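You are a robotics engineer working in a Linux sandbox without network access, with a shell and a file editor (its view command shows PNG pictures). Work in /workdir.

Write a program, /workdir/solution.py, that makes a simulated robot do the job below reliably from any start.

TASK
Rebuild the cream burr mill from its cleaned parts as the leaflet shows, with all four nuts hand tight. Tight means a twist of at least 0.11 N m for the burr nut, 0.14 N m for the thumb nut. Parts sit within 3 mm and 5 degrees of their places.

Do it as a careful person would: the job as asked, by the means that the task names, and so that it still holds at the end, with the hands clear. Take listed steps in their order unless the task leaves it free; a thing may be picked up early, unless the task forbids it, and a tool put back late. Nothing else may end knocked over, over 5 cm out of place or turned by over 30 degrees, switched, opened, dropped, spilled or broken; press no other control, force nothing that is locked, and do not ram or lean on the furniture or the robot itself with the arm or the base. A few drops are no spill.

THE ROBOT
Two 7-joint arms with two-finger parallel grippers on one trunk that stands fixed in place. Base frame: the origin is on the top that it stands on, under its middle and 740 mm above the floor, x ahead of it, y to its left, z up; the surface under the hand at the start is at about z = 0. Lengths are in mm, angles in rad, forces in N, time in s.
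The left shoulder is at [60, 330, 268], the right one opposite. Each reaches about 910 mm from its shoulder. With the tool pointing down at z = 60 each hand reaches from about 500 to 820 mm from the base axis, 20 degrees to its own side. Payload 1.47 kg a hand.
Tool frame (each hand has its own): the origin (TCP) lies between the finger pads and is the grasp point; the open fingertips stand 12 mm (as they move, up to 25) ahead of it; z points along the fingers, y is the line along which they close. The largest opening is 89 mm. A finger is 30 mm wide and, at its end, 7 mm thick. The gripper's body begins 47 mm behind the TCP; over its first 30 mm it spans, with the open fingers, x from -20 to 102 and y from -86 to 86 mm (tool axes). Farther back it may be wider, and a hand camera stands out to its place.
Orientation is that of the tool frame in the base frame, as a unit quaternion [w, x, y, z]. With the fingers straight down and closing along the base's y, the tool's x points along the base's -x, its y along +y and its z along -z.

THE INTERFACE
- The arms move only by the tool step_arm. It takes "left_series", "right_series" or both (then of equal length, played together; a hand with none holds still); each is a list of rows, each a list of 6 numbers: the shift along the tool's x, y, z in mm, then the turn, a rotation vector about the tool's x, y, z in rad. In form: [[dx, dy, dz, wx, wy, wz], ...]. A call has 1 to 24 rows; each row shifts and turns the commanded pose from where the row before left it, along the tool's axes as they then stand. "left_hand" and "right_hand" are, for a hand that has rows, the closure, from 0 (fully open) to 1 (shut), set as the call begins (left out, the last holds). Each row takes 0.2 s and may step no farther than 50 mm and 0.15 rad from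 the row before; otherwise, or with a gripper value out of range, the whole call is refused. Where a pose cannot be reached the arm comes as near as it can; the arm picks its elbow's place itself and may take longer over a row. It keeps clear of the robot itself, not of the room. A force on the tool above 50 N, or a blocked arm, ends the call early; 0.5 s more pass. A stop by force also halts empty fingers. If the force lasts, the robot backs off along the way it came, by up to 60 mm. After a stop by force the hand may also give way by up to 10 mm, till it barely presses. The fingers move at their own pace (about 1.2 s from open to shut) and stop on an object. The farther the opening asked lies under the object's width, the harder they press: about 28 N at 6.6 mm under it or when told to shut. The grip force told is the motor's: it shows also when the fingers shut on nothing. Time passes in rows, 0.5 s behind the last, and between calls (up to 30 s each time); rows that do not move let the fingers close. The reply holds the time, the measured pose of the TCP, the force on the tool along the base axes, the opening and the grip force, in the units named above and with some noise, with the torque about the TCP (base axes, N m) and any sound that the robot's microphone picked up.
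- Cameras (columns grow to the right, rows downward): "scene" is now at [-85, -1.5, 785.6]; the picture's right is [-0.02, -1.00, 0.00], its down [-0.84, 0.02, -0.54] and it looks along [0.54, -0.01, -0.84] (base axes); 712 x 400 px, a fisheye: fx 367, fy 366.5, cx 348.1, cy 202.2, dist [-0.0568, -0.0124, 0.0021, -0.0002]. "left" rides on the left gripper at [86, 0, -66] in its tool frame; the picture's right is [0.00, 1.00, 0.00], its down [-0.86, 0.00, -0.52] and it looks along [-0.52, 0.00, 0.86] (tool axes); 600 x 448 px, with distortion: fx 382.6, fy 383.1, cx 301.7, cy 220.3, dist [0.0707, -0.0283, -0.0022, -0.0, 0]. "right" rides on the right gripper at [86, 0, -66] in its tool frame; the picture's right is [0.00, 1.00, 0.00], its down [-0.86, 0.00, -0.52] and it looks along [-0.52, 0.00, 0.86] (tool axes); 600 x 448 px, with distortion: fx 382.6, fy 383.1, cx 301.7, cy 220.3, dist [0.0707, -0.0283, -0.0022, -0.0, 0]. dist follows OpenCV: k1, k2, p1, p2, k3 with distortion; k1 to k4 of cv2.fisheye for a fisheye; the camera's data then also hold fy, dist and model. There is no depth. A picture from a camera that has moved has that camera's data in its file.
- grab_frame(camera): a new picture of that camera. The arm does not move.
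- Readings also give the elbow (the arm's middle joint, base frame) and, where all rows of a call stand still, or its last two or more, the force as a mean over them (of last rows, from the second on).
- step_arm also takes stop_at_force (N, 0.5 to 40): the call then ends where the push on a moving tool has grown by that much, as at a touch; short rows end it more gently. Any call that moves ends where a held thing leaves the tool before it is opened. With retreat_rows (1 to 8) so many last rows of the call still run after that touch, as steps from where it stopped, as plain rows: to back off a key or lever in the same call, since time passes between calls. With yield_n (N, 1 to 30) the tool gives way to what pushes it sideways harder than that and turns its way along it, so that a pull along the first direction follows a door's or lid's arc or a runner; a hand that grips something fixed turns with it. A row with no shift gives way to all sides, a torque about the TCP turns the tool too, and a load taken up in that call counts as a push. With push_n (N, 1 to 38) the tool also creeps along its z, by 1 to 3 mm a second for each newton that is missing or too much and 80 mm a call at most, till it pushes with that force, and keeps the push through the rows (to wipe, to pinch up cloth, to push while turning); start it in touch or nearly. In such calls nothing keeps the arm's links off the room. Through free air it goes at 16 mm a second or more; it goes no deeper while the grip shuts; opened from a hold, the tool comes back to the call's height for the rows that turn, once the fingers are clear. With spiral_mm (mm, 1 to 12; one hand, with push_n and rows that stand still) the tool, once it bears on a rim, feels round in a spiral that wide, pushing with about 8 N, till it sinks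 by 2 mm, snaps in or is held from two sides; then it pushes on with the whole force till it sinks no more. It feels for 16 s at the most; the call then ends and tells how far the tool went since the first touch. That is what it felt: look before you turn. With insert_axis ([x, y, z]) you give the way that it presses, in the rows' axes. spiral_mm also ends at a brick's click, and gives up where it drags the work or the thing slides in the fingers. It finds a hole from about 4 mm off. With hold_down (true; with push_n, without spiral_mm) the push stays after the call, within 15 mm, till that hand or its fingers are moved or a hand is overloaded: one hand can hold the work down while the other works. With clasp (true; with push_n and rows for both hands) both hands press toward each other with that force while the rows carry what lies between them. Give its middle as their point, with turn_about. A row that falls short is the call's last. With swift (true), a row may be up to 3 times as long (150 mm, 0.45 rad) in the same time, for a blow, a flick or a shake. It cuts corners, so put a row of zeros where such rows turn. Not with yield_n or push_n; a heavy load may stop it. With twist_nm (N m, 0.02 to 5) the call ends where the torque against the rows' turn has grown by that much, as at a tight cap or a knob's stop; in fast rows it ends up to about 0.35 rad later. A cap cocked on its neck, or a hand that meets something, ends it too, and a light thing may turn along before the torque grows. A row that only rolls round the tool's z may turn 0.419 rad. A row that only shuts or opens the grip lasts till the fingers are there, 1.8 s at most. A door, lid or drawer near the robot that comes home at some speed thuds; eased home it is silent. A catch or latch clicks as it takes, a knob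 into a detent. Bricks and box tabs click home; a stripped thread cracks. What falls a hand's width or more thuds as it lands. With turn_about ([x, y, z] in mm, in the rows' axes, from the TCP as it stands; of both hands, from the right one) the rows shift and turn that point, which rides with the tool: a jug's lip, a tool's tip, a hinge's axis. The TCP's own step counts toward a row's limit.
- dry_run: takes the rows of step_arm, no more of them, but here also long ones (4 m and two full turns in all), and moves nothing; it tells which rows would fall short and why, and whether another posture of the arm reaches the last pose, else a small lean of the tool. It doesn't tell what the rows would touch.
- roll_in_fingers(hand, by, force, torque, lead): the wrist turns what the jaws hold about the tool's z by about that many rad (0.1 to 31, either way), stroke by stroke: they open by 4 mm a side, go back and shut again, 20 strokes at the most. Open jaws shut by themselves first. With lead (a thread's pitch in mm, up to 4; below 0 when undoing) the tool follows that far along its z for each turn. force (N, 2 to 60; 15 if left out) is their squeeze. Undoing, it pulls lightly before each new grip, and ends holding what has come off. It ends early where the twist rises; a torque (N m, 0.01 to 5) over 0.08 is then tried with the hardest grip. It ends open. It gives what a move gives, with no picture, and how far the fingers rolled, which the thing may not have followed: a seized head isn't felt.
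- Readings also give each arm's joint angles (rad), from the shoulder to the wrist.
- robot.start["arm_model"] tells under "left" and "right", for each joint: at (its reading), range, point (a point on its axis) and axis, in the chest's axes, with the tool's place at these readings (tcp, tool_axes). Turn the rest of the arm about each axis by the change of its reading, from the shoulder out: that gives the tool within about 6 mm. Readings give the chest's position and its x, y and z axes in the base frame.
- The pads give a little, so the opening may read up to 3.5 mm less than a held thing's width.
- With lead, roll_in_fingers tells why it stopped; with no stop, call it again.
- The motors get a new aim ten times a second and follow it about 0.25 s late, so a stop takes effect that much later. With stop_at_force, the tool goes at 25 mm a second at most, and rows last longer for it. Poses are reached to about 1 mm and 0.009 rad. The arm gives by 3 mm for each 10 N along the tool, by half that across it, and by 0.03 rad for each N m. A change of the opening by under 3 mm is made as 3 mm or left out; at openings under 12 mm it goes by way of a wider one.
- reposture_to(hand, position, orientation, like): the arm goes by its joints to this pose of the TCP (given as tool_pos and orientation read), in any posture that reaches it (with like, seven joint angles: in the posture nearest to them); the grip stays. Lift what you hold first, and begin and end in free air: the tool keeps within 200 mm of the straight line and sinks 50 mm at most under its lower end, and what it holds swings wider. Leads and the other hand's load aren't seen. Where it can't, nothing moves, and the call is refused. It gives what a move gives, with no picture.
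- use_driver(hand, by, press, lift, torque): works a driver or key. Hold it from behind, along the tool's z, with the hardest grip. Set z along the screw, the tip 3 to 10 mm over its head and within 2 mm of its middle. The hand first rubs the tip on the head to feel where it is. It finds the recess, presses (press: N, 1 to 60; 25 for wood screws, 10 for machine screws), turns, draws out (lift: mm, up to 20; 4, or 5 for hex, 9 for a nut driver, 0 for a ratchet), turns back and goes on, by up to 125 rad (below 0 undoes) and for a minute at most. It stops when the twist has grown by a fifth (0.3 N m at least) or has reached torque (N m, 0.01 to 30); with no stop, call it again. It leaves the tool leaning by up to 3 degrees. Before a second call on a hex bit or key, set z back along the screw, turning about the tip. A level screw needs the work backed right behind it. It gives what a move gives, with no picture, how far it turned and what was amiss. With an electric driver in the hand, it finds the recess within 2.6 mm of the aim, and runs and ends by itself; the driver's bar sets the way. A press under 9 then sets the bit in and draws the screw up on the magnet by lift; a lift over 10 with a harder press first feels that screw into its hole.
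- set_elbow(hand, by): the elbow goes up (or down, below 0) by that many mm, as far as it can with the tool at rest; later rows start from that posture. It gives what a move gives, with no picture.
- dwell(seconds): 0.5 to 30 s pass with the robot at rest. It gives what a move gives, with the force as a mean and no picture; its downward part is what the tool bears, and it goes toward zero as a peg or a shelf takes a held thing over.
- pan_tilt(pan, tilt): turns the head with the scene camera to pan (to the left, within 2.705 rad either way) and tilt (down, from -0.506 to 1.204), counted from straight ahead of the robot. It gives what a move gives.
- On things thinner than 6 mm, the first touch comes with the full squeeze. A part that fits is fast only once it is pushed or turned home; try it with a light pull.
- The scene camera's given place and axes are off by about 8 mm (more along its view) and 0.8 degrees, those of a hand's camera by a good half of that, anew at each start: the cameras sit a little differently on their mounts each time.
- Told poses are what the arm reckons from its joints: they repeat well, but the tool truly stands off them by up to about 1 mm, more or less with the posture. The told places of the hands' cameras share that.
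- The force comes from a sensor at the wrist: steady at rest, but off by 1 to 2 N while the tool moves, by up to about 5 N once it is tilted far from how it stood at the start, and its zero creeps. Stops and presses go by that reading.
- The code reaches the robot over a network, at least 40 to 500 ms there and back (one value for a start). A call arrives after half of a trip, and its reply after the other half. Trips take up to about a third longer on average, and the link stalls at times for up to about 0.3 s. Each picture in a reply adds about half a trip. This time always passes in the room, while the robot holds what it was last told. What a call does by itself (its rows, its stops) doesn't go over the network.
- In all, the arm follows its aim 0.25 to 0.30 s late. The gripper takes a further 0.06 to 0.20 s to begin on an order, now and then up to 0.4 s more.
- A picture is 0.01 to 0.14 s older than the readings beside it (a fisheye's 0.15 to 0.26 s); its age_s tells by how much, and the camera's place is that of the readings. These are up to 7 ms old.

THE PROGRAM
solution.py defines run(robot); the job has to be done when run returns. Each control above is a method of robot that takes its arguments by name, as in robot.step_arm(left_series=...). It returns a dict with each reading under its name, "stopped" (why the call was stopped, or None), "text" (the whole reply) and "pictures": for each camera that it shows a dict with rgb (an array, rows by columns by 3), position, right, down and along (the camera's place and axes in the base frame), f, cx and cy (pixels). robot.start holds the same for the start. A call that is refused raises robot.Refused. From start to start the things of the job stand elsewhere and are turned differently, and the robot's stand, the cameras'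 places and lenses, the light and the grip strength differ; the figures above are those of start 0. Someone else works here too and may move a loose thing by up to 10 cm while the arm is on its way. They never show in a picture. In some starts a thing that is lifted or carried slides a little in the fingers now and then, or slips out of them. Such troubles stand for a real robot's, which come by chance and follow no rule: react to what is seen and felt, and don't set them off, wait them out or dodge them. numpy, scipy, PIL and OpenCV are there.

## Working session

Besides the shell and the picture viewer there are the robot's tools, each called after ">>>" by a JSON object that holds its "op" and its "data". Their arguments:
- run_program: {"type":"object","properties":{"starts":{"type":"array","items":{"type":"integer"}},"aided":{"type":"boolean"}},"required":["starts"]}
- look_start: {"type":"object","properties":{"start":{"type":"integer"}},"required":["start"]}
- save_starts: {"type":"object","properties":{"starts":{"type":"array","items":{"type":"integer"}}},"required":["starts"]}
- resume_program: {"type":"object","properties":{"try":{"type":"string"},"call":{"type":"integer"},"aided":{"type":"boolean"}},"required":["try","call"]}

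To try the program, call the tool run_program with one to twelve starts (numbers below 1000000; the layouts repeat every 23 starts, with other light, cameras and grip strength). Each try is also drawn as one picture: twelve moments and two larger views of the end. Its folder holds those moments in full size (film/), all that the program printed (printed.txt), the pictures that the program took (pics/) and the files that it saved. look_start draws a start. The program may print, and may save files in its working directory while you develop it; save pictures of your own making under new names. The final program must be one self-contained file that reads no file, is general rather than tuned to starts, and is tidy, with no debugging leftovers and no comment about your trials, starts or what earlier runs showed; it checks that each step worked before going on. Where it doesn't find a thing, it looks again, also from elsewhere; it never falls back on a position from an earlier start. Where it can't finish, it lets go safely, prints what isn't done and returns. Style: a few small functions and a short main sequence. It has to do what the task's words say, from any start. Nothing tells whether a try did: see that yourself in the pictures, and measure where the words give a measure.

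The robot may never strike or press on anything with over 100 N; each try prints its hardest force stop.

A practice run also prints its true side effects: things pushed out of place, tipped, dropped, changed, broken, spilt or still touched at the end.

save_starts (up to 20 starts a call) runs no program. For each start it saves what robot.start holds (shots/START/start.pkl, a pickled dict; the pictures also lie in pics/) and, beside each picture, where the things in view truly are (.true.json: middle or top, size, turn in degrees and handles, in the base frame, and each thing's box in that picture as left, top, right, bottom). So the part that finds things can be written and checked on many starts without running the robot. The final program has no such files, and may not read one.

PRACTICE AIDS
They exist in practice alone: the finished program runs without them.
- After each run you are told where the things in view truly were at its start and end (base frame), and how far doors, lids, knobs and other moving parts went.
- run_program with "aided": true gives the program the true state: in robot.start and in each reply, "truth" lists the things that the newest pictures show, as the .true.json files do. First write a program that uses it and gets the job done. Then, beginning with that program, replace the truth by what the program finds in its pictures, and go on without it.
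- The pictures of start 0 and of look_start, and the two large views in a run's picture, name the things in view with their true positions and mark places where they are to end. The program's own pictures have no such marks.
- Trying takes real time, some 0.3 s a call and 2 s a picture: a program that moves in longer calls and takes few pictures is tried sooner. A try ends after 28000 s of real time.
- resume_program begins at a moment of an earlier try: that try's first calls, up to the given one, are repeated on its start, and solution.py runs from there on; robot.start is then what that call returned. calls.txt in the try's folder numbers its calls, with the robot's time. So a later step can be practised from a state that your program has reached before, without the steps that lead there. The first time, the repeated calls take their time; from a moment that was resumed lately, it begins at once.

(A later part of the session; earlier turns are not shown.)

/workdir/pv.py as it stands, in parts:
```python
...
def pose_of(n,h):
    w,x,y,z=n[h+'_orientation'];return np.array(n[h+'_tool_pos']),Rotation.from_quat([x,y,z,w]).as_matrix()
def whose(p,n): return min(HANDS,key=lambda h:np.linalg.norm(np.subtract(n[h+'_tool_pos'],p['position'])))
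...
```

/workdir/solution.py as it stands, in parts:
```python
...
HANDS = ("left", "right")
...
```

```bash
cd /workdir && cat src/f_bot.py src/g_match.py src/h_survey.py
```

```text
# ---------------------------------------------------------------- the robot

class Bot:
    """The robot's controls, its newest readings and what is known of the things round it."""

    def __init__(self, robot):
        self.robot, self.now, self.rng = robot, dict(robot.start), np.random.default_rng(0)
        self.mount = {camera: np.zeros(6) for camera in (*HANDS, "scene")}
        self.load = dict.fromkeys(HANDS)
        self.room, self.things, self.mill = None, [], None

    def call(self, control, **arguments):
        try:
            reply = getattr(self.robot, control)(**arguments)
        except self.robot.Refused as refusal:
            raise Refusal(f"{control} was refused: {refusal}") from None
        if control != "dry_run":
            self.now.update(reply)
        return reply

    def look(self, camera):
        return Picture(self.call("grab_frame", camera=camera)["pictures"][camera], self.mount[camera])

    def pose(self, hand):
        w, x, y, z = self.now[f"{hand}_orientation"]
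        return np.array(self.now[f"{hand}_tool_pos"]), Rotation.from_quat([x, y, z, w]).as_matrix()

    def joints(self, hand):
        return np.array(self.now[f"{hand}_joint angles"])

    def gap(self, hand):
        return self.now[f"{hand}_finger_gap"]

    def rows(self, hand, position, axes=None, step=30.0):
        here, now = self.pose(hand)
        spin = np.zeros(3) if axes is None else Rotation.from_matrix(now.T @ axes).as_rotvec()
        count = int(np.ceil(max(np.linalg.norm(position - here) / step, np.linalg.norm(spin) / 0.12, 1)))
        stand = now @ Rotation.from_rotvec(np.outer(np.arange(count), spin / count)).as_matrix()
        return [np.r_[(position - here) @ axes / count, spin / count].tolist() for axes in stand]

    def slide(self, hand, position, axes=None, step=30.0, **options):
        """Moves the tool along a straight line; returns why it stopped early, if it did."""
        rows = self.rows(hand, position, axes, step)
        for first in range(0, len(rows), 24):
            stopped = self.call("step_arm", **{f"{hand}_series": rows[first:first + 24]}, **options)["stopped"]
            if stopped:
                return stopped
        return None

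    def settle(self, hand, position, axes, within=0.25):
        """Brings the tool, in free air, exactly to a pose."""
        for _ in range(4):
            here, now = self.pose(hand)
            if np.linalg.norm(here - position) < within and np.abs(now - axes).max() < 0.004:
                break
            if self.slide(hand, position, axes):
                raise Trouble("the hand met something")

    def grip(self, hand, gap):
        self.call("step_arm", **{f"{hand}_series": [[0.0] * 6], f"{hand}_hand": float(np.clip(1 - gap / 89, 0, 1))})

    def space(self, hand, gap=None, load=None, touching=(), parked=False):
        other = other_hand(hand)
        links, points, radius = body(self.gap(other))
        posture = self.rest(other) if parked else self.joints(other)
        robot = [np.c_[place_balls(other, posture[None], links, points)[0], radius]] + [beads(*c) for c in POST_CAPSULES]
        blocks = [b for thing in self.things if thing not in touching for b in thing.blocks()]
        return Space(hand, body(self.gap(hand) if gap is None else gap, self.load[hand] if load is None else load),
                     self.room, np.vstack(robot), blocks, [b for thing in touching for b in thing.blocks()])

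    def rest(self, hand):
        toward = (self.room.middle - SHOULDER[hand]) * MIRROR[hand]
        return np.r_[np.arctan2(toward[1], toward[0]), REST[1:]]

    def travel(self, hand, goal):
        """Takes the arm to a posture, in stretches so short that it keeps to the planned way."""
        path = self.space(hand).route(self.joints(hand), goal, self.rng)
        for a, b in zip(path, path[1:]):
            for q in np.linspace(a, b, int(joint_distance(a, b) / 0.7) + 2)[1:]:
                position, axes = tool_pose(hand, q)
                try:
                    stopped = self.call("reposture_to", hand=hand, position=position.tolist(), like=q.tolist(),
                                        orientation=np.roll(Rotation.from_matrix(axes).as_quat(), 1).tolist())["stopped"]
                except Refusal:
                    stopped = any(self.slide(hand, *tool_pose(hand, between), stop_at_force=10)
                                  for between in np.linspace(self.joints(hand), q, 5)[1:])
                if stopped or joint_distance(self.joints(hand), q) > 0.9:
                    raise Trouble("the arm did not keep to its way")

    def park(self, hand):
        if joint_distance(self.joints(hand), self.rest(hand)) > 0.4:
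            self.travel(hand, self.rest(hand))


def other_hand(hand):
    return HANDS[hand == "left"]


def best_posture(space, positions, axes, near, penalty=0.0, margin=6.0):
    """Picks among ways to go through a few poses (options by poses): its cost, its index and the first posture."""
    options, poses = positions.shape[:2]
    axes = np.broadcast_to(axes, (options, poses, 3, 3))
    q = postures(space.hand, positions, axes).reshape(options, poses, -1, 7).swapaxes(1, 2)
    stops = joint_room(q).min(-1)
    usable = ordinary(q).all(-1) & (np.nan_to_num(np.abs(np.diff(q, axis=2)), nan=9).max((2, 3), initial=0) < 0.9)
    odd = np.abs(q[..., 2]).max(-1) + np.abs(q[..., 4]).max(-1)
    cost = odd + 0.25 * joint_distance(q[:, :, 0], near) + 2 * np.maximum(0.3 - stops, 0) + np.reshape(penalty, (-1, 1))
    cost += 3 * np.maximum(0.85 - q[..., 3], 0).max(-1)
    order = np.argsort(np.where(usable, cost, np.inf), axis=None)[:usable.sum()]
    best = (np.inf, None, None)
    for batch in np.split(order, np.arange(100, len(order), 100)):
        option, way = np.unravel_index(batch, cost.shape)
        if not len(batch) or cost[option[0], way[0]] > best[0]:
            break
        clear = space.clearance(q[option, way].reshape(-1, 7), hand_low=True).reshape(-1, poses).min(1)
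        total = np.where(clear >= margin, cost[option, way] + 0.06 * np.maximum(margin + 22 - clear, 0), np.inf)
        k = np.argmin(total)
        if total[k] < best[0]:
            best = (total[k], option[k], q[option[k], way[k], 0])
    return best


# ---------------------------------------------------------------- matching shapes to pictures

ON_TABLE = np.array([20.0, 20.0, 0.0, 0.0, 0.0, 0.3])  # how far a pose may be off, along and about its axes
MOUNT_PLAY = np.array([4.0, 4.0, 4.0, 0.01, 0.01, 0.01])


def fingers(position, axes, gap):
    """A hand's fingers as a thing, to tell what they hide."""
    tip, inner = fingertip(gap), gap / 2
    parts = [(15, 0, 7.5, tip - 9, tip), (15, 0, 15, tip - 70, tip - 9), (17, 0, 30, tip - 70, tip - 42)]
    prisms = [slab(x, *sorted([side * (inner + a), side * (inner + b)]), low, high)
              for side in (-1, 1) for x, a, b, low, high in parts]
    return Thing(Kind("fingers", 60, 70, prisms), position, axes)


def drawn(picture, thing):
    """The thing's edge points that should show: in its own frame, in the picture, and their normals there."""
    points, along = thing.edges(picture.camera()[0])
    uv = picture.project(thing.at(points))
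    normal = unit(picture.project(thing.at(points + 0.2 * along)) - uv)[:, ::-1] * (1, -1)
    return points, uv, normal


def doubled(normal):
    return np.stack([normal[..., 0] ** 2 - normal[..., 1] ** 2, 2 * normal[..., 0] * normal[..., 1]], -1)


def support(picture, thing):
    """How well the picture bears out the thing's edges (0 to 1), and the share of them that is in view."""
    _, uv, normal = drawn(picture, thing)
    shown = picture.shows(uv)
    ridges = (picture.sample(uv[None], picture.ridges)[0] * doubled(normal)).sum(1)
    return ridges[shown].sum() / max(shown.sum(), 1), shown.mean()


def nearest_edges(picture, thing, reach):
    """For the thing's edge points: the picture's edge across each, within reach pixels, and how clear it is."""
    points, uv, normal = drawn(picture, thing)
    steps = np.arange(-reach - 1, reach + 1.1, 0.5)
    across = uv[:, None] + steps[:, None] * normal[:, None]
    slopes = picture.sample(across, picture.slopes)
    height = np.sqrt(np.maximum(slopes[..., 0] + (slopes[..., 1:] * doubled(normal)[:, None]).sum(-1), 0) / 2)
    before, at, after = height[:, :-2], height[:, 1:-1], height[:, 2:]
    clear = (at > before) * (at >= after) * at ** 2 / (slopes[:, 1:-1, 0] + picture.sample(uv[:, None], picture.faint))
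    best = np.arange(len(uv)), (clear * np.sqrt(at) / (1 + (steps[1:-1] / reach) ** 2)).argmax(1)
    shift = steps[1:-1][best[1]] + 0.25 * ((before - after) / np.minimum(before - 2 * at + after, -1e-6))[best]
    good = picture.shows(across).all(1) & (clear[best] > 0.3)
    return points[good], (uv + shift[:, None] * normal)[good], normal[good], clear[best][good]


def fitted(thing, pictures, play, mount_play=0.0, reaches=(4, 2.5, 1.5)):
    """The thing, moved till its edges lie on the pictures'.  With mount_play the camera's mount is corrected too."""
    scale, mount = np.r_[play, np.broadcast_to(mount_play, 6)], pictures[0].mount.copy()
    free, x = np.diag(scale)[scale > 0], np.zeros((scale > 0).sum())

    def misses(x, found, weights=None):
        moved, shift = thing.moved((x @ free)[:6]), (x @ free)[6:]
        return np.concatenate([((p.project(moved.at(points), mount + shift if shift.any() else None) - uv) * normal).sum(1)
                               for p, (points, uv, normal, _) in zip(pictures, found)])

    for reach in reaches:
        found = [nearest_edges(p, thing.moved((x @ free)[:6]), reach) for p in pictures]
        miss, clear = misses(x, found), np.concatenate([f[3] for f in found])
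        slope = np.stack([misses(x + 0.01 * step, found) - miss for step in np.eye(len(x))], 1) / 0.01
        step = np.zeros(len(x))
        for _ in range(6):
            weighted = slope.T * clear / (1 + ((miss + slope @ step) / (0.4 * reach)) ** 2) * 0.3
            step = -np.linalg.solve(weighted @ slope + np.eye(len(x)), weighted @ miss + x)
        x += step
        if np.any(mount_play):
            pictures[0].mount[:] = mount + (x @ free)[6:]
    return thing.moved((x @ free)[:6])


def best_shift(picture, thing, centres):
    """Tries the thing with its middle at each of these pixels: the best one's support, and the thing moved there."""
    _, uv, normal = drawn(picture, thing)
    thin = slice(None, None, len(uv) // 100 + 1)
    tried = centres[:, None] + (uv - picture.project(thing.middle))[thin]
    shown = picture.shows(tried)
    ridges = (picture.sample(tried, picture.ridges) * doubled(normal[thin])).sum(-1)
    scores = (ridges * shown).sum(1) / np.maximum(shown.sum(1), 0.7 * shown.shape[1])
    middle = picture.onto_level(centres[scores.argmax()], thing.middle[2])
    return scores.max(), replace(thing, place=thing.place + middle - thing.middle)


def around(uv, reach, step=1.0):
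    return level_grid(uv, reach, step).reshape(-1, 3)[:, :2]


# ---------------------------------------------------------------- looking over the table

EYE, EYE_TILT = np.array([86.0, 0.0, -66.0]), 0.543  # the hand camera in the tool frame


def look_round(bot):
    pictures = []
    for pan in (-2.4, -1.2, 0.0, 1.2, 2.4):
        bot.call("pan_tilt", pan=pan, tilt=0.98)
        bot.call("dwell", seconds=0.5)
        pictures.append(bot.look("scene"))
    return pictures


def views_from_above(bot, cells, height=430.0):
    """Few hand-camera postures, looking straight down, that together show these points of the table."""
    options = []
    for hand in HANDS:
        eyes = level_grid(SHOULDER[hand] + bot.rng.uniform(-40, 40, 3), 700, 80, height).reshape(-1, 3)
        eyes = eyes[bot.room.inside_edge(eyes) > 40]
        yaw = np.arctan2(*(eyes - SHOULDER[hand]).T[1::-1]) + PI
        axes = downward(yaw, -EYE_TILT)
        q = postures(hand, eyes - apply(axes, EYE), axes)[:, ::len(SWINGS)]
        q = q[np.arange(len(q)), np.nan_to_num(np.abs(q[..., [2, 4]]).sum(-1), nan=9).argmin(1)]
        good = np.nonzero(ordinary(q) & (np.abs(q[:, 0]) < 2.1))[0]
        for k in good[bot.space(hand, parked=True).clearance(q[good]) > 35]:
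            x, y, _ = ((cells - eyes[k]) @ turn(2, yaw[k])).T / height
            options.append((hand, q[k], (np.abs(y) < 0.66) & (x < 0.48) & (x > -0.28)))
    views, unseen = [], np.ones(len(cells), bool)
    while options:
        hand, q, shown = max(options, key=lambda o: (o[2] & unseen).sum())
        if (shown & unseen).sum() < 1 + 0.004 * len(cells):
            break
        views.append((hand, q))
        unseen &= ~shown
    return sorted(views, key=lambda v: (v[0], v[1][0]))


def photograph(bot, cells):
    pictures = []
    for hand, q in views_from_above(bot, cells):
        bot.park(other_hand(hand))
        bot.travel(hand, q)
        pictures.append(bot.look(hand))
    return pictures


def table_cells(room, step=30):
    """Points of the table within the arms' reach."""
    cells = level_grid(room.middle, 800, step).reshape(-1, 3)
    near = np.min([np.linalg.norm((cells - s)[:, :2], axis=1) for s in SHOULDER.values()], 0)
    return cells[(room.inside_edge(cells) > 10) & (near < 760) & (near > 60) & (cells[:, 0] > -220)]
```

```bash
cd /workdir && for f in lib.py build.sh db.py pv.py p2.py sim.py mech.py mkx.py y3.py; do echo "### $f"; cat $f; done
```

```text
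### lib.py
import glob,pickle,warnings,time,sys,json
exec(compile(''.join(open(f).read() for f in sorted(glob.glob('src/[a-z]_*.py'))),'all.py','exec'))
open('all.py','w').write(''.join(open(f).read() for f in sorted(glob.glob('src/[a-z]_*.py'))))
from mont import montage
np.set_printoptions(precision=1,suppress=True,linewidth=200)
### build.sh
#!/bin/bash
cat src/[a-z]_*.py $@ > solution.py
python3 -m py_compile solution.py
### db.py
import pickle,os,numpy as np
SURV={s:f'runs/{"011" if s==5 else "012" if s<12 else "014"}_start{s}/pics.pkl' for s in range(23)}
if os.path.exists('db.pkl'): DB=pickle.load(open('db.pkl','rb'))
else:
    from lay import things
    DB={}
    for s in range(23):
        T=things(s)
        for c,p,n in pickle.load(open(SURV[s],'rb')):
            for t in n.get('truth') or []:
                if not any(t['name']==o['name'] and np.abs(np.subtract(t['centre'],o['centre'])).max()<3 for o in T): T.append(t)
        DB[s]=T
    pickle.dump(DB,open('db.pkl','wb'))
def mill_pose(T):
    m=[t for t in T if t['name']=='burr mill'][0];a=np.radians(m['yaw'])
    return np.array([m['centre'][0]-33*np.sin(a),m['centre'][1]+33*np.cos(a),0]),a
if __name__=='__main__':
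    for s in DB: print(s,len(DB[s]),end='; ')
    print([t for t in DB[2] if t['name']=='leaflet'])
### pv.py
from sim import *
def crop(pic,things,size=260,gamma=.6,pad=1.35,dots=True,centre=None,rad=None):
    t=things[0];eye=pic.camera()[0];c=t.at((0,0,t.kind.height/2)) if centre is None else centre
    uv=pic.project(c);r=(rad or np.hypot(t.kind.radius,t.kind.height/2)*pad)*pic.data['f']/((c-eye)@pic.camera()[1][:,2]);k=size/2/r
    M=np.array([[k,0,size/2-k*uv[0]],[0,k,size/2-k*uv[1]]])
    im=cv2.warpAffine(pic.rgb[...,::-1].copy(),M,(size,size),flags=cv2.INTER_CUBIC);im=(255*(im/255.)**gamma).astype(np.uint8)
    if dots:
        for t in things:
            for p in pic.project(t.at(t.edges(eye)[0]))@M[:,:2].T+M[:,2]:
                if np.abs(p).max()<5000: cv2.circle(im,(int(p[0]*8),int(p[1]*8)),7,(0,255,0),-1,cv2.LINE_AA,3)
    return im
def label(im,s): cv2.putText(im,s,(3,12),0,0.4,(0,255,255),1);return im
def pose_of(n,h):
    w,x,y,z=n[h+'_orientation'];return np.array(n[h+'_tool_pos']),Rotation.from_quat([x,y,z,w]).as_matrix()
def whose(p,n): return min(HANDS,key=lambda h:np.linalg.norm(np.subtract(n[h+'_tool_pos'],p['position'])))
def mkpic(p,n,mounts=None):
    h=whose(p,n);pic=Picture(p,mounts[h] if mounts else np.zeros(6));pic.hand=h;pic.tool=pose_of(n,h)
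    pic.blind=pic.covered([fingers(*pic.tool,n[h+'_finger_gap'])],3);return pic
### p2.py
from pv import *
x,_=pickle.load(open('ba2.pkl','rb'));M={'left':x[:6].copy(),'right':x[6:12].copy()}
P=pickle.load(open('runs/006_start2/pics.pkl','rb'));T=true_things(DB[2])
print(whose(P[4][1],P[4][2]),x[:12]*[1,1,1,100,100,100,1,1,1,100,100,100])
ims=[]
for tag,p,n in P[:4]+[P[6],P[21]]:
    pic=mkpic(p,n,M);im=(255*(pic.rgb[...,::-1]/255.)**.6).astype(np.uint8)
    m=pic.covered([fingers(*pic.tool,n[pic.hand+'_finger_gap'])]);im[m&grown(~m,1)]=(0,255,0);ims.append(im[180:])
montage(ims,'v/a.png',3,0.9)
### sim.py
from lib import *
from db import *
from t4 import Fake
KIND={k.name:k for k in (MILL,LEAFLET,CUP,CHUTE,SWEEPER,CONE,BURR_NUT,SPACER,CARRIER,THUMB_NUT,RING_BURR,TUBE,STOPPER)}
KIND['burr mill']=MILL;KIND['bean tube stopper']=STOPPER
_R={}
def room_of(s):
    if not _R and os.path.exists('rooms.pkl'): _R.update(pickle.load(open('rooms.pkl','rb')))
    if s not in _R:
        _R[s]=Room([Picture(p,np.zeros(6)) for c,p,n in pickle.load(open(SURV[s],'rb'))[:5]]).__dict__;pickle.dump(_R,open('rooms.pkl','wb'))
    r=Room.__new__(Room);r.__dict__.update(_R[s]);return r
def true_things(T):
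    out=[]
    for t in T:
        k=KIND[t['name']];th=Thing(k,np.array([*t['centre'][:2],0.]),turn(2,np.radians(t['yaw'])))
        if k is MILL: th.place=th.at((0,33.3,0))
        if k is CARRIER: th.place=th.at((0,-9,0))
        out.append(th)
    return out
def world(s):
    bot=Bot(Fake(s));bot.room=room_of(s);bot.room.unknown=60;bot.things=true_things(DB[s]);bot.mill=[t for t in bot.things if t.kind is MILL][0]
    return bot
### mech.py
# ---- experiment helpers
import pickle,time
np.set_printoptions(precision=2,suppress=True,linewidth=200)
RAD={'dosing cup':27,'chute':28,'sweeper wheel':24.5,'cone burr':16,'burr nut':10.5,'spacer':7,'burr carrier':53,'thumb nut':11,'ring burr':24.3,'bean tube':29,'bean tube stopper':29}
class T0:
    def __init__(s,t):
        s.name=t['name'];s.place=np.array([*t['centre'][:2],0.]);s.yaw=np.radians(t['yaw']);s.h=t['size'][2]
    def at(s,p): return s.place+turn(2,s.yaw)@np.array(p,float)
    def blocks(s):
        if s.name=='burr mill': return [block(s.at((0,-33,0)),s.yaw,(62,97),13,16),block(s.at((0,-3,0)),s.yaw,(56,61),125,14),block(s.place,0,(47,47),171,47)]
        if s.name=='leaflet': return [block(s.at((0,(y+97)/2,0)),s.yaw,(210,(97-y)/2),min(265,2*(y+96+22))) for y in range(-96,30,22)]
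        r=RAD[s.name];return [block(s.place,0,(r,r),s.place[2]+s.h,r)]
class X:
    def __init__(s,robot,things,mill,room):
        s.bot=bot=Bot(robot);s.P=[];s.log=open('log.txt','w')
        call=bot.call
        def cl(c,**a):
            try: r=call(c,**a)
            except Refusal as e:
                if c=='reposture_to':
                    q0=bot.joints(a['hand']);q1=np.array(a['like']);sp=bot.space(a['hand']);way=np.linspace(q0,q1,6)
                    print('REF',str(e)[-110:],q0,q1,'self',sp.self_clearance(place_balls(a['hand'],way,*sp.shape[:2])).round(),'tcp',tool_pose(a['hand'],q0)[0].round(),tool_pose(a['hand'],q1)[0].round())
                raise
            s.log.write(f"== {c} { {k:(v if not k.endswith('series') else (len(v),np.round(v[0],3).tolist())) for k,v in a.items() if k not in ('like','orientation')} }\n{r['text']}\n");s.log.flush()
            return r
        bot.call=cl
        bot.room=Room.__new__(Room);bot.room.__dict__.update({k:np.array(v) for k,v in room.items()});bot.room.unknown=60
        bot.things=[T0(t) for t in things];s.mill=[t for t in bot.things if t.name=='burr mill'][0]
        s.mill.place=np.array([mill[0],mill[1],0]);s.mill.yaw=np.radians(mill[2]);s.on=[s.mill];s.hand='right'
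    def snap(s,tag,cam=None):
        cam=cam or s.hand;p=s.bot.look(cam);s.P.append((tag,cam,p.data,{k:v for k,v in s.bot.now.items() if k not in('pictures','text')}));return p
    def save(s): pickle.dump(s.P,open('pics.pkl','wb'))
    def find(s,name,k=0): return [t for t in s.bot.things if t.name==name and t not in s.on][k]
    def st(s,tag):
        b=s.bot;h=s.hand;p,_=b.pose(h);l=(p-s.mill.place)@turn(2,s.mill.yaw)
        print(f"  {tag}: tcp",l,'F',np.array(b.now[h+'_ft_force']),'gap',b.gap(h),b.now[h+'_gripper_force'],(b.now.get('stopped') or '')[30:52])
    def truth(s,name):
        s.snap('truth '+name)
        for t in s.bot.now.get('truth') or []:
            if t['name']==name or t['name']=='burr mill' and np.abs(t['centre']-s.mill.at((0,-33,86))).max()>.9:
                l=(np.array(t['centre'])-s.mill.place)@turn(2,s.mill.yaw)
                if np.hypot(*l[:2])<130: print('  T',t['name'],l[:2],t['foot_top_z'],t['yaw'],t['tilt'])
    def hand_for(s,t): return min(HANDS,key=lambda h:abs(np.hypot(*(t.place-SHOULDER[h])[:2])-430))
    def side(s,tag,az=None):
        b=s.bot;o=other_hand(s.hand);c=s.mill.at((0,0,150))
        yaws=np.arange(24)*PI/12;ax=downward(yaws,0.75);look=apply(ax,[-0.52,0,0.86]);pos=(c-230*look-apply(ax,EYE))[:,None]
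        cost,k,q=best_posture(b.space(o),pos,ax[:,None],b.joints(o),margin=20)
        if k is None: print('no side view');return
        b.travel(o,q);s.snap('side '+tag,o)
    def pick(s,t,width,tips,yaws=None,off=0.,shift=(0,0,0),opening=None,squeeze=9):
        b=s.bot;s.hand=h=s.hand_for(t);yaws=np.arange(24)*PI/12 if yaws is None else np.array(yaws)
        opening=opening or min(89,width+24)
        b.park(other_hand(h));b.grip(h,opening)
        ax=downward(yaws);c=t.at(shift);g=c+UP*(tips+fingertip(width))-off*ax[:,:,0]
        pos=np.stack([g+UP*90,g],1)
        cost,k,q=best_posture(b.space(h,touching=[t]),pos,ax[:,None],b.joints(h))
        b.travel(h,q);b.settle(h,pos[k,0],ax[k]);s.snap('above '+t.name)
        b.slide(h,g[k]+UP*20,ax[k],stop_at_force=8);b.settle(h,g[k]+UP*20,ax[k])
        r=b.slide(h,g[k],ax[k],step=3,stop_at_force=5)
        b.grip(h,width-squeeze);print('  grip',h,b.gap(h),b.now[h+'_gripper_force'])
        s.foot=b.pose(h)[0][2]-t.place[2];s.off=off;s.width=width;s.held=t
        b.things.remove(t);b.slide(h,pos[k,0],ax[k]);s.snap('held '+t.name)
        b.load[h]=np.array([[off,0,s.foot-t.h/2,np.hypot(RAD[t.name],t.h/2)]])
    def hover(s,seat,yaws,high):
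        b=s.bot;h=s.hand;ax=downward(np.array(yaws)+s.mill.yaw)
        g=s.mill.at(seat)+UP*s.foot-s.off*ax[:,:,0]
        pos=np.stack([g+UP*(high-seat[2]),g],1)
        cost,k,q=best_posture(b.space(h,touching=s.on),pos,ax[:,None],b.joints(h))
        b.travel(h,q);b.settle(h,pos[k,0],ax[k]);s.snap('over '+s.held.name)
        s.g,s.ax,s.seat,s.top=g[k],ax[k],np.array(seat,float),pos[k,0]
    def z(s): return s.bot.pose(s.hand)[0][2]-s.foot
    def down(s,z,step=2,f=4):
        r=s.bot.slide(s.hand,s.g+UP*(z-s.seat[2]),s.ax,step=step,stop_at_force=f);s.st(f'down foot={s.z():.1f}');return r
    def push(s,n=8,rows=6,**o):
        r=s.bot.call('step_arm',**{s.hand+'_series':[[0.]*6]*rows},push_n=n,**o);s.st(f'push{o} foot={s.z():.1f}');return r
    def release(s,extra=8):
        b=s.bot;h=s.hand;b.grip(h,s.width+extra);s.snap('open '+s.held.name)
        b.load[h]=None;p,ax=b.pose(h);b.slide(h,p+UP*15,ax,step=3,stop_at_force=6);b.slide(h,s.top,s.ax)
        t=s.held;t.place=s.mill.at(s.seat);b.things.append(t);s.on.append(t);b.grip(h,89);s.truth(t.name)
ALL=np.arange(24)*PI/12
def tail(r): return ' | '.join(l for l in r['text'].split('\n') if not l.startswith(('left_','right_','chest','head','clock'))).replace('; the commanded pose is now the measured one','')
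def insert(x,entry,seat):
    x.down(entry+4,step=5,f=5);r=x.down(max(entry-10,seat-3),step=1)
    if r and x.z()>seat+2.5: x.push(8,spiral_mm=4)
    elif not r: x.down(seat-3)
def done(x,names):
    for n in names:
        t=x.find(n);st=[s for s in STEPS if s.kind.name==n.replace('bean tube stopper','stopper')][sum(o.name==n for o in x.on)];t.place=x.mill.at(st.seat);x.on.append(t)
### mkx.py
# usage: mkx.py start exp.py  -> builds solution with embedded truth
import sys,subprocess
from lib import *
from db import *
s=int(sys.argv[1])
room=Room([Picture(p,np.zeros(6)) for c,p,n in pickle.load(open(SURV[s],'rb'))[:5]])
rd={k:np.array(v).tolist() for k,v in room.__dict__.items()}
pl,yw=mill_pose(DB[s]);mill=(446.7,-225.8,-105.8) if s==2 else (float(pl[0]),float(pl[1]),float(np.degrees(yw)))
open('/tmp/data.py','w').write(f"THINGS={[{k:t[k] for k in ('name','centre','size','yaw')} for t in DB[s]]}\nROOM={rd}\nMILL_={mill}\n")
subprocess.run(['./build.sh','/tmp/data.py','mech.py',sys.argv[2]])
### y3.py
import re
def run(robot):
    x=X(robot,THINGS,MILL_,ROOM);b=x.bot;D=[];b.room.unknown=80;h='right'
    b.park('left')
    def probe(tag,p0,p1,ax,gap):
        here,now=b.pose(h)
        rows=[np.r_[(p0-here)@now,Rotation.from_matrix(now.T@ax).as_rotvec()].tolist()]+[np.r_[(p1-p0)@ax/23,0,0,0].tolist()]*23
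        t=Bot.call(b,'dry_run',right_series=rows)['text'];m=re.search(r'row (\d+)',t)
        k=int(m.group(1)) if m else 99
        D.append((tag,gap,p0,p1,ax,k,t[:300],b.joints(h),b.joints('left')))
    for tag,base,d,pitches in (('other',SHOULDER['left'],unit(np.array([1.,-.7,0])),(0,.55,-.55)),('own',SHOULDER['right'],np.array([1.,0,0]),(.3,.55,-.3,-.55)),('post',np.zeros(3),unit(np.array([1.,-.3,0])),(0,))):
        a=np.arctan2(d[1],d[0]);c=base*(1,1,0)
        for rel in ((0,PI/2,PI,-PI/2,PI/4,3*PI/4) if tag!='own' else (0,PI)):
            ax=downward(a+rel);p=c+d*290+UP*150
            cost,k,q=best_posture(b.space(h),p[None,None],ax[None,None],b.joints(h),margin=15)
            if k is None: print('none',tag,rel);continue
            b.travel(h,q)
            for gap in (25,75):
                b.grip(h,gap)
                for pitch in pitches:
                    if tag=='own' and pitch*np.cos(rel)>0: continue
                    if tag=='other' and pitch and (abs(np.cos(rel))<.9 or pitch*np.cos(rel)>0): continue
                    for z in (25,50,120,200):
                        probe((tag,round(rel,2),pitch,z),c+d*195+UP*z if tag!='own' else c+d*241+UP*z,c+d*80+UP*z,downward(a+rel,pitch),gap)
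    pickle.dump(D,open('dry.pkl','wb'));print(len(D))
```

```bash
cd /workdir && python3 -c "
import pickle
for r in ['005_start2','006_start2','019_start3','022_start3']:
    P=pickle.load(open(f'runs/{r}/pics.pkl','rb'))
    print(r,len(P),type(P))
    e=P[0] if isinstance(P,list) else list(P.items())[0]
    for x in e: print('   ',type(x), (list(x.keys()) if isinstance(x,dict) else str(x)[:80]))
    print([x[0] for x in P])
"
```

```text
005_start2 42 <class 'list'>
    <class 'str'> scene
    <class 'dict'> ['position', 'right', 'down', 'along', 'f', 'cx', 'cy', 'fy', 'dist', 'model', 'age_s', 'rgb']
    <class 'dict'> ['stopped', 'text', 'clock', 'left_tool_pos', 'left_orientation', 'left_ft_force', 'left_ft_torque', 'left_finger_gap', 'left_gripper_force', 'left_joint angles', 'left_elbow', 'right_tool_pos', 'right_orientation', 'right_ft_force', 'right_ft_torque', 'right_finger_gap', 'right_gripper_force', 'right_joint angles', 'right_elbow', 'chest position', 'chest axes', 'head pan, tilt', 'truth', 'pictures', 'arm_model']
['scene', 'scene', 'scene', 'scene', 'scene', 'scene', 'scene', 'scene', 'milltop', 'milltop', 'milltop', 'milltop', 'milltop', 'milltop', 'milltop', 'milltop', 'milltop', 'milltop', 'milltop', 'milltop', 'millfront', 'millfront', 'millfront', 'millfront', 'millfront', 'chute', 'chute', 'chute', 'sweeper', 'sweeper', 'sweeper', 'cup', 'cup', 'nut', 'nut', 'nut', 'stopper', 'stopper', 'stopper', 'tube', 'tube', 'tube']
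006_start2 50 <class 'list'>
    <class 'str'> fingers
    <class 'dict'> ['position', 'right', 'down', 'along', 'f', 'cx', 'cy', 'fy', 'dist', 'model', 'age_s', 'rgb']
    <class 'dict'> ['stopped', 'text', 'taken', 'truth', 'pictures']
['fingers', 'fingers', 'fingers', 'fingers', 'sweeper_above', 'sweeper_at', 'sweeper_held', 'sweeper_side', 'sweeper_side', 'cone_above', 'cone_at', 'cone_held', 'cone_side', 'cone_side', 'ring_above', 'ring_at', 'ring_held', 'ring_side', 'ring_side', 'carrier_above', 'carrier_at', 'carrier_held', 'carrier_side', 'carrier_side', 'spacer_above', 'spacer_at', 'spacer_held', 'spacer_side', 'spacer_side', 'thumb_above', 'thumb_at', 'thumb_held', 'thumb_side', 'thumb_side', 'nut_above', 'nut_at', 'nut_held', 'nut_side', 'stopper_above', 'stopper_at', 'stopper_held', 'stopper_side', 'tube_above', 'tube_at', 'tube_held', 'tube_side', 'chute_above', 'chute_at', 'chute_held', 'chute_side']
019_start3 27 <class 'list'>
    <class 'str'> above dosing cup
    <class 'str'> right
    <class 'dict'> ['position', 'right', 'down', 'along', 'f', 'cx', 'cy', 'fy', 'dist', 'model', 'age_s', 'rgb']
    <class 'dict'> ['stopped', 'clock', 'left_tool_pos', 'left_orientation', 'left_ft_force', 'left_ft_torque', 'left_finger_gap', 'left_gripper_force', 'left_joint angles', 'left_elbow', 'right_tool_pos', 'right_orientation', 'right_ft_force', 'right_ft_torque', 'right_finger_gap', 'right_gripper_force', 'right_joint angles', 'right_elbow', 'chest position', 'chest axes', 'head pan, tilt', 'truth', 'arm_model', 'left_mean force', 'right_mean force', "right joints allow a turn about the tool's z of", 'taken']
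['above dosing cup', 'held dosing cup', 'over dosing cup', 'open dosing cup', 'truth dosing cup', 'above chute', 'held chute', 'over chute', 'chute before', 'chute in', 'open chute', 'truth chute', 'above sweeper wheel', 'held sweeper wheel', 'over sweeper wheel', 'open sweeper wheel', 'truth sweeper wheel', 'above cone burr', 'held cone burr', 'over cone burr', 'open cone burr', 'truth cone burr', 'above burr nut', 'held burr nut', 'over burr nut', 'nut on', 'truth burr nut']
022_start3 18 <class 'list'>
    <class 'str'> truth burr nut
    <class 'str'> left
    <class 'dict'> ['position', 'right', 'down', 'along', 'f', 'cx', 'cy', 'fy', 'dist', 'model', 'age_s', 'rgb']
    <class 'dict'> ['stopped', 'clock', 'left_tool_pos', 'left_orientation', 'left_ft_force', 'left_ft_torque', 'left_finger_gap', 'left_gripper_force', 'left_joint angles', 'left_elbow', 'right_tool_pos', 'right_orientation', 'right_ft_force', 'right_ft_torque', 'right_finger_gap', 'right_gripper_force', 'right_joint angles', 'right_elbow', 'chest position', 'chest axes', 'head pan, tilt', 'taken', 'truth', 'arm_model', 'left_mean force', 'right_mean force', 'fingers rolled', 'strokes']
['truth burr nut', 'above spacer', 'held spacer', 'over spacer', 'open spacer', 'truth spacer', 'above spacer', 'held spacer', 'over spacer', 'open spacer', 'truth spacer', 'above spacer', 'held spacer', 'over spacer', 'open spacer', 'truth spacer', 'above burr carrier', 'held burr carrier']
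```

```bash
cd /workdir && cat runs/006_start2/printed.txt | head -60; cat e6.py | head -60; python3 - <<'E'
from pv import *
for r,i in (('005_start2',10),('019_start3',1),('019_start3',6)):
    e=pickle.load(open(f'runs/{r}/pics.pkl','rb'))[i];p,n=e[-2:]
    h=whose(p,n);pos,ax=pose_of(n,h);print(h,(np.array(p['position'])-pos)@ax,100*np.array(p['along'])@ax,p['f'],p['cx'],p['dist'])
for s in (0,1,4,7,9):
    for c,p,n in pickle.load(open(SURV[s],'rb'))[5:6]:
        h=c;pos,ax=pose_of(n,h);print(s,h,(np.array(p['position'])-pos)@ax,100*np.array(p['along'])@ax,p['f'],p['cx'],p['dist'])
E
```

```text
jgo left [330. 250. 350.] dq [-0.   -0.01  0.    0.   -0.   -0.    0.  ] dp [-0.6  1.  -0.2] t 2.7 None
jgo right [ 260. -280.  200.] dq [ 0.02 -0.01 -0.02  0.   -0.02 -0.    0.02] dp [-0.3  0.3  0.1] t 2.5 None
0.1 6.5 79.9 0.1
0.2 8.0 70.7 0.1
0.3 9.2 61.9 0.1
0.4 11.2 52.7 0.1
0.5 12.8 44.9 0.0
0.6 14.1 36.0 0.0
0.7 16.0 26.9 0.1
0.8 17.3 18.0 0.0
0.9 19.3 8.2 0.0
1.0 20.6 0.0 23.0
touch stopped in row 8 (right hand): the force on the tool changed by as much as was asked; the commanded pose now lies on the row's line, as far along as the tool got [259.6, -280.6, 24.0] [-0.5, 0.1, 1.0] [259.6, -280.6, 24.0] [-0.1, 0.0, 0.4]
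jgo right [ 446.6 -225.7  220. ] dq [ 0.01  0.   -0.01 -0.   -0.    0.    0.  ] dp [ 0.4 -0.1 -0.4] t 2.4 None
[0, 0, 171]
touch stopped in row 9 (right hand): the force on the tool changed by as much as was asked; the commanded pose now lies on the row's line, as far along as the tool got [446.4, -225.7, 195.0] [-0.5, -0.4, 0.6] [446.6, -225.7, 195.0] [0.0, -0.1, 0.2]
jgo right [ 488.02 -237.26  220.  ] dq [ 0.03  0.01 -0.04 -0.01 -0.    0.01  0.  ] dp [0.68 0.06 0.1 ] t 1.2 None
[0, 43, 160]
touch stopped in row 10 (right hand): the force on the tool changed by as much as was asked; the commanded pose now lies on the row's line, as far along as the tool got [488.0, -237.3, 182.1] [0.0, 0.0, 0.2] [487.8, -237.3, 182.1] [-0.2, -0.3, 0.3]
jgo right [ 405.18 -214.14  220.  ] dq [-0.04 -0.    0.03  0.    0.01 -0.   -0.01] dp [-0.18  0.14 -0.1 ] t 1.4 None
off right [ 405.18 -214.14  161.  ] 3.6889878794885416 0.003451780998549474
[0, -43, 125]
touch stopped in row 2 (right hand): the force on the tool changed by as much as was asked; the commanded pose now lies on the row's line, as far along as the tool got [406.1, -213.9, 164.5] [-0.2, -0.2, 1.0] [404.9, -214.3, 164.6] [0.1, -0.2, 0.4]
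jgo right [ 418.67 -217.9   220.  ] dq [-0.03 -0.    0.03  0.    0.01 -0.   -0.01] dp [-0.07  0.   -0.4 ] t 1.2 None
[0, -29, 140]
touch stopped in row 9 (right hand): the force on the tool changed by as much as was asked; the commanded pose now lies on the row's line, as far along as the tool got [418.5, -217.7, 164.6] [-0.6, -0.4, 1.0] [418.5, -217.8, 164.6] [-0.2, -0.2, 0.2]
jgo right [ 357.03 -200.69  220.  ] dq [-0.02 -0.    0.02  0.    0.01 -0.   -0.01] dp [ 0.07 -0.11 -0.6 ] t 1.3 None
STOP stopped in row 4 (right hand): the force on the tool passed its limit at 120 N (the readings are from after the stop); the commanded pose is now the measured one
off right [ 357.03 -200.69   46.  ] 51.41697984931404 0.06599213630929054
[0, -93, 10]
touch stopped in row 3 (right hand): the force on the tool changed by as much as was asked; the commanded pose now lies on the row's line, as far along as the tool got [370.9, -196.9, 95.6] [-0.8, 0.0, 0.1] [370.9, -197.0, 95.5] [-0.2, -0.1, 0.2]
jgo left [300. 200. 400.] dq [ 0.02 -0.   -0.01  0.   -0.   -0.    0.01] dp [ 0.1  0.  -0.2] t 3.3 None
jgo right [317. -91. 230.] dq [ 0.02  0.   -0.01  0.   -0.01 -0.    0.01] dp [ 0.2  0.1 -0.2] t 2.8 None
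off right [317. -91.  29.] 2.0124611797498093 0.0040002706941425666
sweeper 18.0 21.2 [-0.6, -0.2, 7.1]
jgo right [330. -60. 350.] dq [-0.01 -0.    0.01 -0.   -0.    0.   -0.  ] dp [0.  0.  0.6] t 4.7 None
jgo left [330.   -18.95 380.2 ] dq [ 0.02  0.   -0.01  0.   -0.   -0.01 -0.  ] dp [-0.1  -0.05 -0.7 ] t 3.1 None
jgo left [330.     1.44 355.12] dq [ 0.01 -0.   -0.01  0.   -0.   -0.01  0.  ] dp [-0.4   0.06  0.58] t 2.2 None
jgo right [317. -91. 230.] dq [ 0.  0. -0. -0. -0.  0.  0.] dp [-0.1  0.4  0.5] t 4.7 None
touch stopped in row 6 (right hand): the force on the tool changed by as much as was asked; the commanded pose now lies on the row's line, as far along as the tool got [317.1, -91.3, 31.8] [0.0, -0.1, 0.4] [317.2, -91.3, 31.8] [-0.2, -0.2, 0.1]
jgo right [ 184. -222.  230.] dq [-0.01  0.    0.01  0.    0.01 -0.   -0.01] dp [ 0.2 -0.1 -0.2] t 2.0 None
off right [ 184. -222.   27.] 30.637885044500052 0.005998719410110512
cone 23.1 0.0 [-0.2, -0.1, -0.1]
jgo right [330. -60. 350.] dq [ 0. -0. -0.  0. -0. -0.  0.] dp [-0.3  0.5 -0.9] t 3.6 None
jgo left [330.   -18.95 380.2 ] dq [-0.  0.  0. -0. -0.  0.  0.] dp [ 0.3  -0.25  0.2 ] t 2.2 None
jgo left [330.     1.44 355.12] dq [ 0.01 -0.   -0.01  0.   -0.   -0.   -0.  ] dp [0.   0.46 0.08] t 2.3 None
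jgo right [ 184. -222.  230.] dq [ 0. -0.  0.  0. -0. -0. -0.] dp [-0.3 -0.3 -0.8] t 4.6 None
off right [ 184. -222.   37.] 20.946837470128994 0.010104813596560685
touch None [186.2, -219.8, 48.2] [0.0, -0.3, -0.1] [186.1, -219.8, 48.3] [-0.3, -0.4, -0.2]
jgo right [ 232. -391.  230.] dq [-0.01 -0.    0.   -0.    0.    0.   -0.  ] dp [-0.5  0.  -0.3] t 3.6 None
ring 49.0 22.9 [0.2, 0.0, -0.1]
jgo right [330. -60. 350.] dq [-0.03 -0.    0.02  0.    0.   -0.   -0.01] dp [ 0.   0.3 -0.5] t 4.0 None
jgo left [330.   -18.95 380.2 ] dq [-0.  0.  0. -0. -0.  0.  0.] dp [-0.2  -0.65  0.7 ] t 2.2 None
jgo left [330.     1.44 355.12] dq [ 0.01 -0.   -0.01 -0.   -0.   -0.   -0.  ] dp [0.4  0.26 0.48] t 2.3 None
jgo right [ 232. -391.  230.] dq [-0.01 -0.    0.    0.    0.   -0.   -0.01] dp [ 0.  -0.5 -0.1] t 4.7 None
touch stopped in row 7 (right hand): the force on the tool changed by as much as was asked; the commanded pose now lies on the row's line, as far along as the tool got [232.3, -391.7, 30.3] [-0.1, 0.0, 0.1] [232.3, -391.7, 30.3] [0.0, -0.3, 0.0]
jgo right [ 354. -415.  230.] dq [ 0.  0.  0. -0. -0.  0.  0.] dp [-0.2  0.   0. ] t 2.9 None
carrier 58.1 16.5 [-0.2, -0.3, -0.1]
jgo right [330. -60. 350.] dq [-0.01  0.    0.01 -0.    0.    0.   -0.01] dp [-0.1  0.8 -0.1] t 3.3 None
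jgo left [330.   -18.95 380.2 ] dq [ 0.  0. -0. -0. -0. -0.  0.] dp [-0.2  -0.65  0.2 ] t 2.2 None
def run(robot):
    P=[]
    for pan in (-2.4,-1.2,0,1.2,2.4):
        r=robot.pan_tilt(pan=pan,tilt=0.98)
        robot.dwell(seconds=0.5)
        rep=robot.grab_frame(camera='scene')
        P.append(('pan',rep['pictures']['scene'],dict(r,truth=rep.get('truth'))))
    pickle.dump(P,open('pics.pkl','wb'))Traceback (most recent call last):
  File "<stdin>", line 4, in <module>
  File "/workdir/pv.py", line 15, in whose
    def whose(p,n): return min(HANDS,key=lambda h:np.linalg.norm(np.subtract(n[h+'_tool_pos'],p['position'])))
                           ~~~^^^^^^^^^^^^^^^^^^^^^^^^^^^^^^^^^^^^^^^^^^^^^^^^^^^^^^^^^^^^^^^^^^^^^^^^^^^^^^^^
  File "/workdir/pv.py", line 15, in <lambda>
    def whose(p,n): return min(HANDS,key=lambda h:np.linalg.norm(np.subtract(n[h+'_tool_pos'],p['position'])))
                                                                             ~^^^^^^^^^^^^^^^
KeyError: 'left_tool_pos'
```

```bash
cd /workdir && python3 - <<'E'
from pv import *
np.set_printoptions(precision=3)
for s in (0,1,2,4,7,9):
    st=pickle.load(open(f'shots/{s}/start.pkl','rb'))
    for h in HANDS:
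        p=st['pictures'][h];pos,ax=pose_of(st,h);print(s,h,(np.array(p['position'])-pos)@ax,np.array(p['along'])@ax,np.array(p['right'])@ax,p['f'],p['cx'],p['cy'],p['dist'])
E
sed -n 60,140p runs/006_start2/printed.txt | grep -v jgo | cut -c1-100
```

```text
0 left [ 87.2  -0.2 -66.6] [-0.517  0.001  0.856] [0.003 1.    0.001] 382.6 301.7 220.3 [ 0.071 -0.028 -0.002 -0.     0.   ]
0 right [ 86.8  -0.6 -65.3] [-0.517  0.001  0.856] [0.002 1.    0.   ] 382.6 301.7 220.3 [ 0.071 -0.028 -0.002 -0.     0.   ]
1 left [ 87.1   0.4 -66.3] [-0.517 -0.001  0.856] [0.001 1.    0.001] 382.6 301.7 220.3 [ 0.071 -0.028 -0.002 -0.     0.   ]
1 right [ 86.8  -0.3 -65.5] [-0.517 -0.001  0.856] [0.001 1.    0.001] 382.6 301.7 220.3 [ 0.071 -0.028 -0.002 -0.     0.   ]
2 left [ 85.9   0.6 -66.9] [-0.516  0.001  0.856] [-0.001  1.    -0.001] 382.6 301.7 220.3 [ 0.071 -0.028 -0.002 -0.     0.   ]
2 right [ 86.7     0.531 -65.299] [-0.518 -0.     0.856] [-0.001  1.    -0.001] 382.6 301.7 220.3 [ 0.071 -0.028 -0.002 -0.     0.   ]
4 left [ 86.733   0.633 -66.426] [-0.518 -0.001  0.856] [0.001 1.    0.002] 382.6 301.7 220.3 [ 0.071 -0.028 -0.002 -0.     0.   ]
4 right [ 86.869   0.4   -65.774] [-0.516 -0.001  0.856] [0.    1.    0.001] 382.6 301.7 220.3 [ 0.071 -0.028 -0.002 -0.     0.   ]
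7 left [ 86.202   0.76  -66.198] [-0.515 -0.     0.857] [0. 1. 0.] 382.6 301.7 220.3 [ 0.071 -0.028 -0.002 -0.     0.   ]
7 right [ 86.6   0.  -65.6] [-0.515  0.001  0.857] [-0.     1.    -0.001] 382.6 301.7 220.3 [ 0.071 -0.028 -0.002 -0.     0.   ]
9 left [ 87.601  -0.183 -66.699] [-0.517  0.002  0.856] [-0.     1.    -0.002] 382.6 301.7 220.3 [ 0.071 -0.028 -0.002 -0.     0.   ]
9 right [ 86.869  -0.804 -65.173] [-0.516  0.003  0.857] [ 0.001  1.    -0.003] 382.6 301.7 220.3 [ 0.071 -0.028 -0.002 -0.     0.   ]
touch stopped in row 7 (right hand): the force on the tool changed by as much as was asked; the comm
off right [ 448. -506.   89.] 2.3021728866442666 0.0
spacer 12.9 18.3 [-0.2, 0.1, -0.2]
touch stopped in row 7 (right hand): the force on the tool changed by as much as was asked; the comm
thumb 22.1 27.9 [-0.2, -0.1, 0.1]
touch stopped in row 7 (right hand): the force on the tool changed by as much as was asked; the comm
nut 20.7 27.4 [0.3, -0.1, 0.6]
refused [330.    18.95 380.2 ] it found no way there; nothing moved
touch stopped in row 7 (left hand): the force on the tool changed by as much as was asked; the comma
stopper 20.1 24.6 [0.6, 0.0, 0.0]
refused [330.    18.95 380.2 ] it found no way there; nothing moved
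touch stopped in row 7 (left hand): the force on the tool changed by as much as was asked; the comma
tube 57.5 27.0 [0.2, -0.7, 0.5]
refused [330.    18.95 380.2 ] it found no way there; nothing moved
touch stopped in row 7 (left hand): the force on the tool changed by as much as was asked; the comma
chute 22.1 27.1 [-0.4, -0.3, 2.8]
off left [544. -63. 230.] 2.1470910553583873 0.001999415589584885
refused [330.    18.95 380.2 ] it found no way there; nothing moved
touch stopped in row 7 (left hand): the force on the tool changed by as much as was asked; the comma
```

```bash
cd /workdir && python3 - <<'E'
from pv import *
np.set_printoptions(precision=3)
for e in pickle.load(open('runs/019_start3/pics.pkl','rb')):
    tag,h,p,n=e;pos,ax=pose_of(n,h);print(tag.ljust(22),h,((np.array(p['position'])-pos)@ax).round(1),np.array(p['along'])@ax,np.array(p['right'])@ax,p['age_s'],n[h+'_orientation'],p['along'])
E
```

```text
above dosing cup       right [ 86.3  -0.4 -65.2] [-0.516 -0.001  0.857] [0.001 1.    0.001] 0.081 [0.001, 0.13, 0.992, 0.0] [ 0.5   -0.134 -0.856]
held dosing cup        right [ 86.5  -0.6 -65.2] [-0.517 -0.     0.856] [0.001 1.    0.001] 0.103 [0.002, 0.128, 0.992, -0.001] [ 0.503 -0.133 -0.854]
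over dosing cup        right [ 86.6  -0.3 -65.2] [-0.517 -0.001  0.856] [-0.     1.     0.001] 0.09 [-0.001, -0.03, 1.0, 0.002] [ 0.514  0.034 -0.857]
open dosing cup        right [ 86.9  -0.7 -65.3] [-0.517  0.002  0.856] [ 0.002  1.    -0.   ] 0.097 [-0.001, -0.024, 1.0, 0.001] [ 0.515  0.028 -0.857]
truth dosing cup       right [ 86.5  -0.7 -65.4] [-0.517  0.002  0.856] [ 0.001  1.    -0.001] 0.107 [0.001, -0.029, 1.0, -0.003] [ 0.518  0.027 -0.855]
above chute            right [ 85.7  -0.1 -65.4] [-0.517  0.001  0.856] [ 0.001  1.    -0.   ] 0.078 [-0.001, 0.814, 0.581, 0.0] [-0.168 -0.488 -0.856]
held chute             right [ 86.   -0.1 -65.5] [-0.516  0.002  0.857] [ 0.003  1.    -0.001] 0.103 [0.002, 0.816, 0.578, -0.002] [-0.17  -0.492 -0.854]
over chute             right [ 86.9  -0.7 -65.4] [-0.517  0.001  0.856] [ 0.002  1.    -0.   ] 0.098 [0.002, -0.028, 1.0, -0.003] [ 0.519  0.025 -0.854]
chute before           right [ 86.6  -0.4 -65.1] [-0.517  0.     0.856] [0. 1. 0.] 0.074 [0.0, -0.024, 1.0, 0.001] [ 0.516  0.027 -0.856]
chute in               right [ 86.5  -0.3 -65.3] [-0.516  0.001  0.856] [0.002 1.    0.   ] 0.1 [0.003, -0.025, 1.0, 0.002] [ 0.521  0.03  -0.853]
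open chute             right [ 86.5  -0.3 -65.3] [-0.516  0.001  0.856] [0.002 1.    0.   ] 0.083 [0.003, -0.025, 1.0, 0.002] [ 0.521  0.03  -0.853]
truth chute            right [ 86.7  -0.5 -65.5] [-0.516  0.001  0.857] [ 0.001  1.    -0.   ] 0.102 [0.002, -0.025, 1.0, 0.0] [ 0.519  0.027 -0.855]
above sweeper wheel    left [ 85.3  -0.3 -66.7] [-0.518 -0.     0.855] [0.001 1.    0.001] 0.097 [0.003, 0.966, 0.259, 0.0] [-0.448 -0.264 -0.854]
held sweeper wheel     left [ 85.8  -0.3 -66.2] [-0.52   0.     0.854] [ 0.  1. -0.] 0.084 [0.002, 0.966, 0.26, 0.002] [-0.445 -0.263 -0.856]
over sweeper wheel     left [ 85.4   0.7 -66.9] [-0.517  0.001  0.856] [ 0.001  1.    -0.001] 0.085 [0.0, 0.972, -0.236, 0.0] [-0.46   0.236 -0.856]
open sweeper wheel     left [ 85.8   0.2 -66.2] [-0.518  0.002  0.855] [ 0.003  1.    -0.001] 0.074 [0.0, 0.973, -0.233, 0.001] [-0.461  0.232 -0.857]
truth sweeper wheel    left [ 85.8   0.6 -66.8] [-0.517  0.001  0.856] [ 0.001  1.    -0.001] 0.102 [0.0, 0.973, -0.232, 0.001] [-0.461  0.232 -0.857]
above cone burr        left [ 85.7  -0.3 -66.6] [-0.518 -0.     0.856] [0.002 1.    0.002] 0.096 [-0.001, 0.965, 0.262, 0.002] [-0.444 -0.259 -0.858]
held cone burr         left [ 85.8  -0.4 -66.9] [-0.518 -0.     0.856] [0. 1. 0.] 0.098 [0.001, 0.965, 0.261, -0.001] [-0.448 -0.263 -0.854]
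over cone burr         left [ 85.5   0.5 -66.4] [-0.517  0.     0.856] [0.001 1.    0.001] 0.095 [0.0, 0.973, -0.233, 0.0] [-0.461  0.234 -0.856]
open cone burr         left [ 85.7   0.7 -66.4] [-0.517 -0.     0.856] [0. 1. 0.] 0.095 [0.004, 0.972, -0.235, 0.011] [-0.443  0.225 -0.868]
truth cone burr        left [ 85.5   0.3 -66.9] [-0.516  0.001  0.857] [ 0.001  1.    -0.001] 0.093 [-0.001, 0.972, -0.235, -0.001] [-0.461  0.237 -0.855]
above burr nut         left [ 85.6  -0.4 -66.7] [-0.517  0.001  0.856] [ 0.002  1.    -0.   ] 0.091 [0.0, 0.966, 0.258, -0.001] [-0.449 -0.259 -0.855]
held burr nut          left [ 85.6  -0.1 -67. ] [-0.517  0.001  0.856] [-0.     1.    -0.002] 0.095 [0.001, 0.966, 0.259, 0.001] [-0.445 -0.261 -0.857]
over burr nut          left [ 85.8   0.4 -67. ] [-0.517  0.002  0.856] [ 0.002  1.    -0.001] 0.074 [0.001, 0.973, -0.233, -0.002] [-0.466  0.232 -0.854]
nut on                 left [ 85.5   0.3 -66.6] [-0.517  0.001  0.856] [ 0.002  1.    -0.   ] 0.101 [-0.001, 0.973, -0.233, 0.002] [-0.458  0.234 -0.858]
truth burr nut         left [ 85.5   0.3 -66.6] [-0.517  0.001  0.856] [ 0.002  1.    -0.   ] 0.075 [-0.001, 0.973, -0.233, 0.002] [-0.458  0.234 -0.858]
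```

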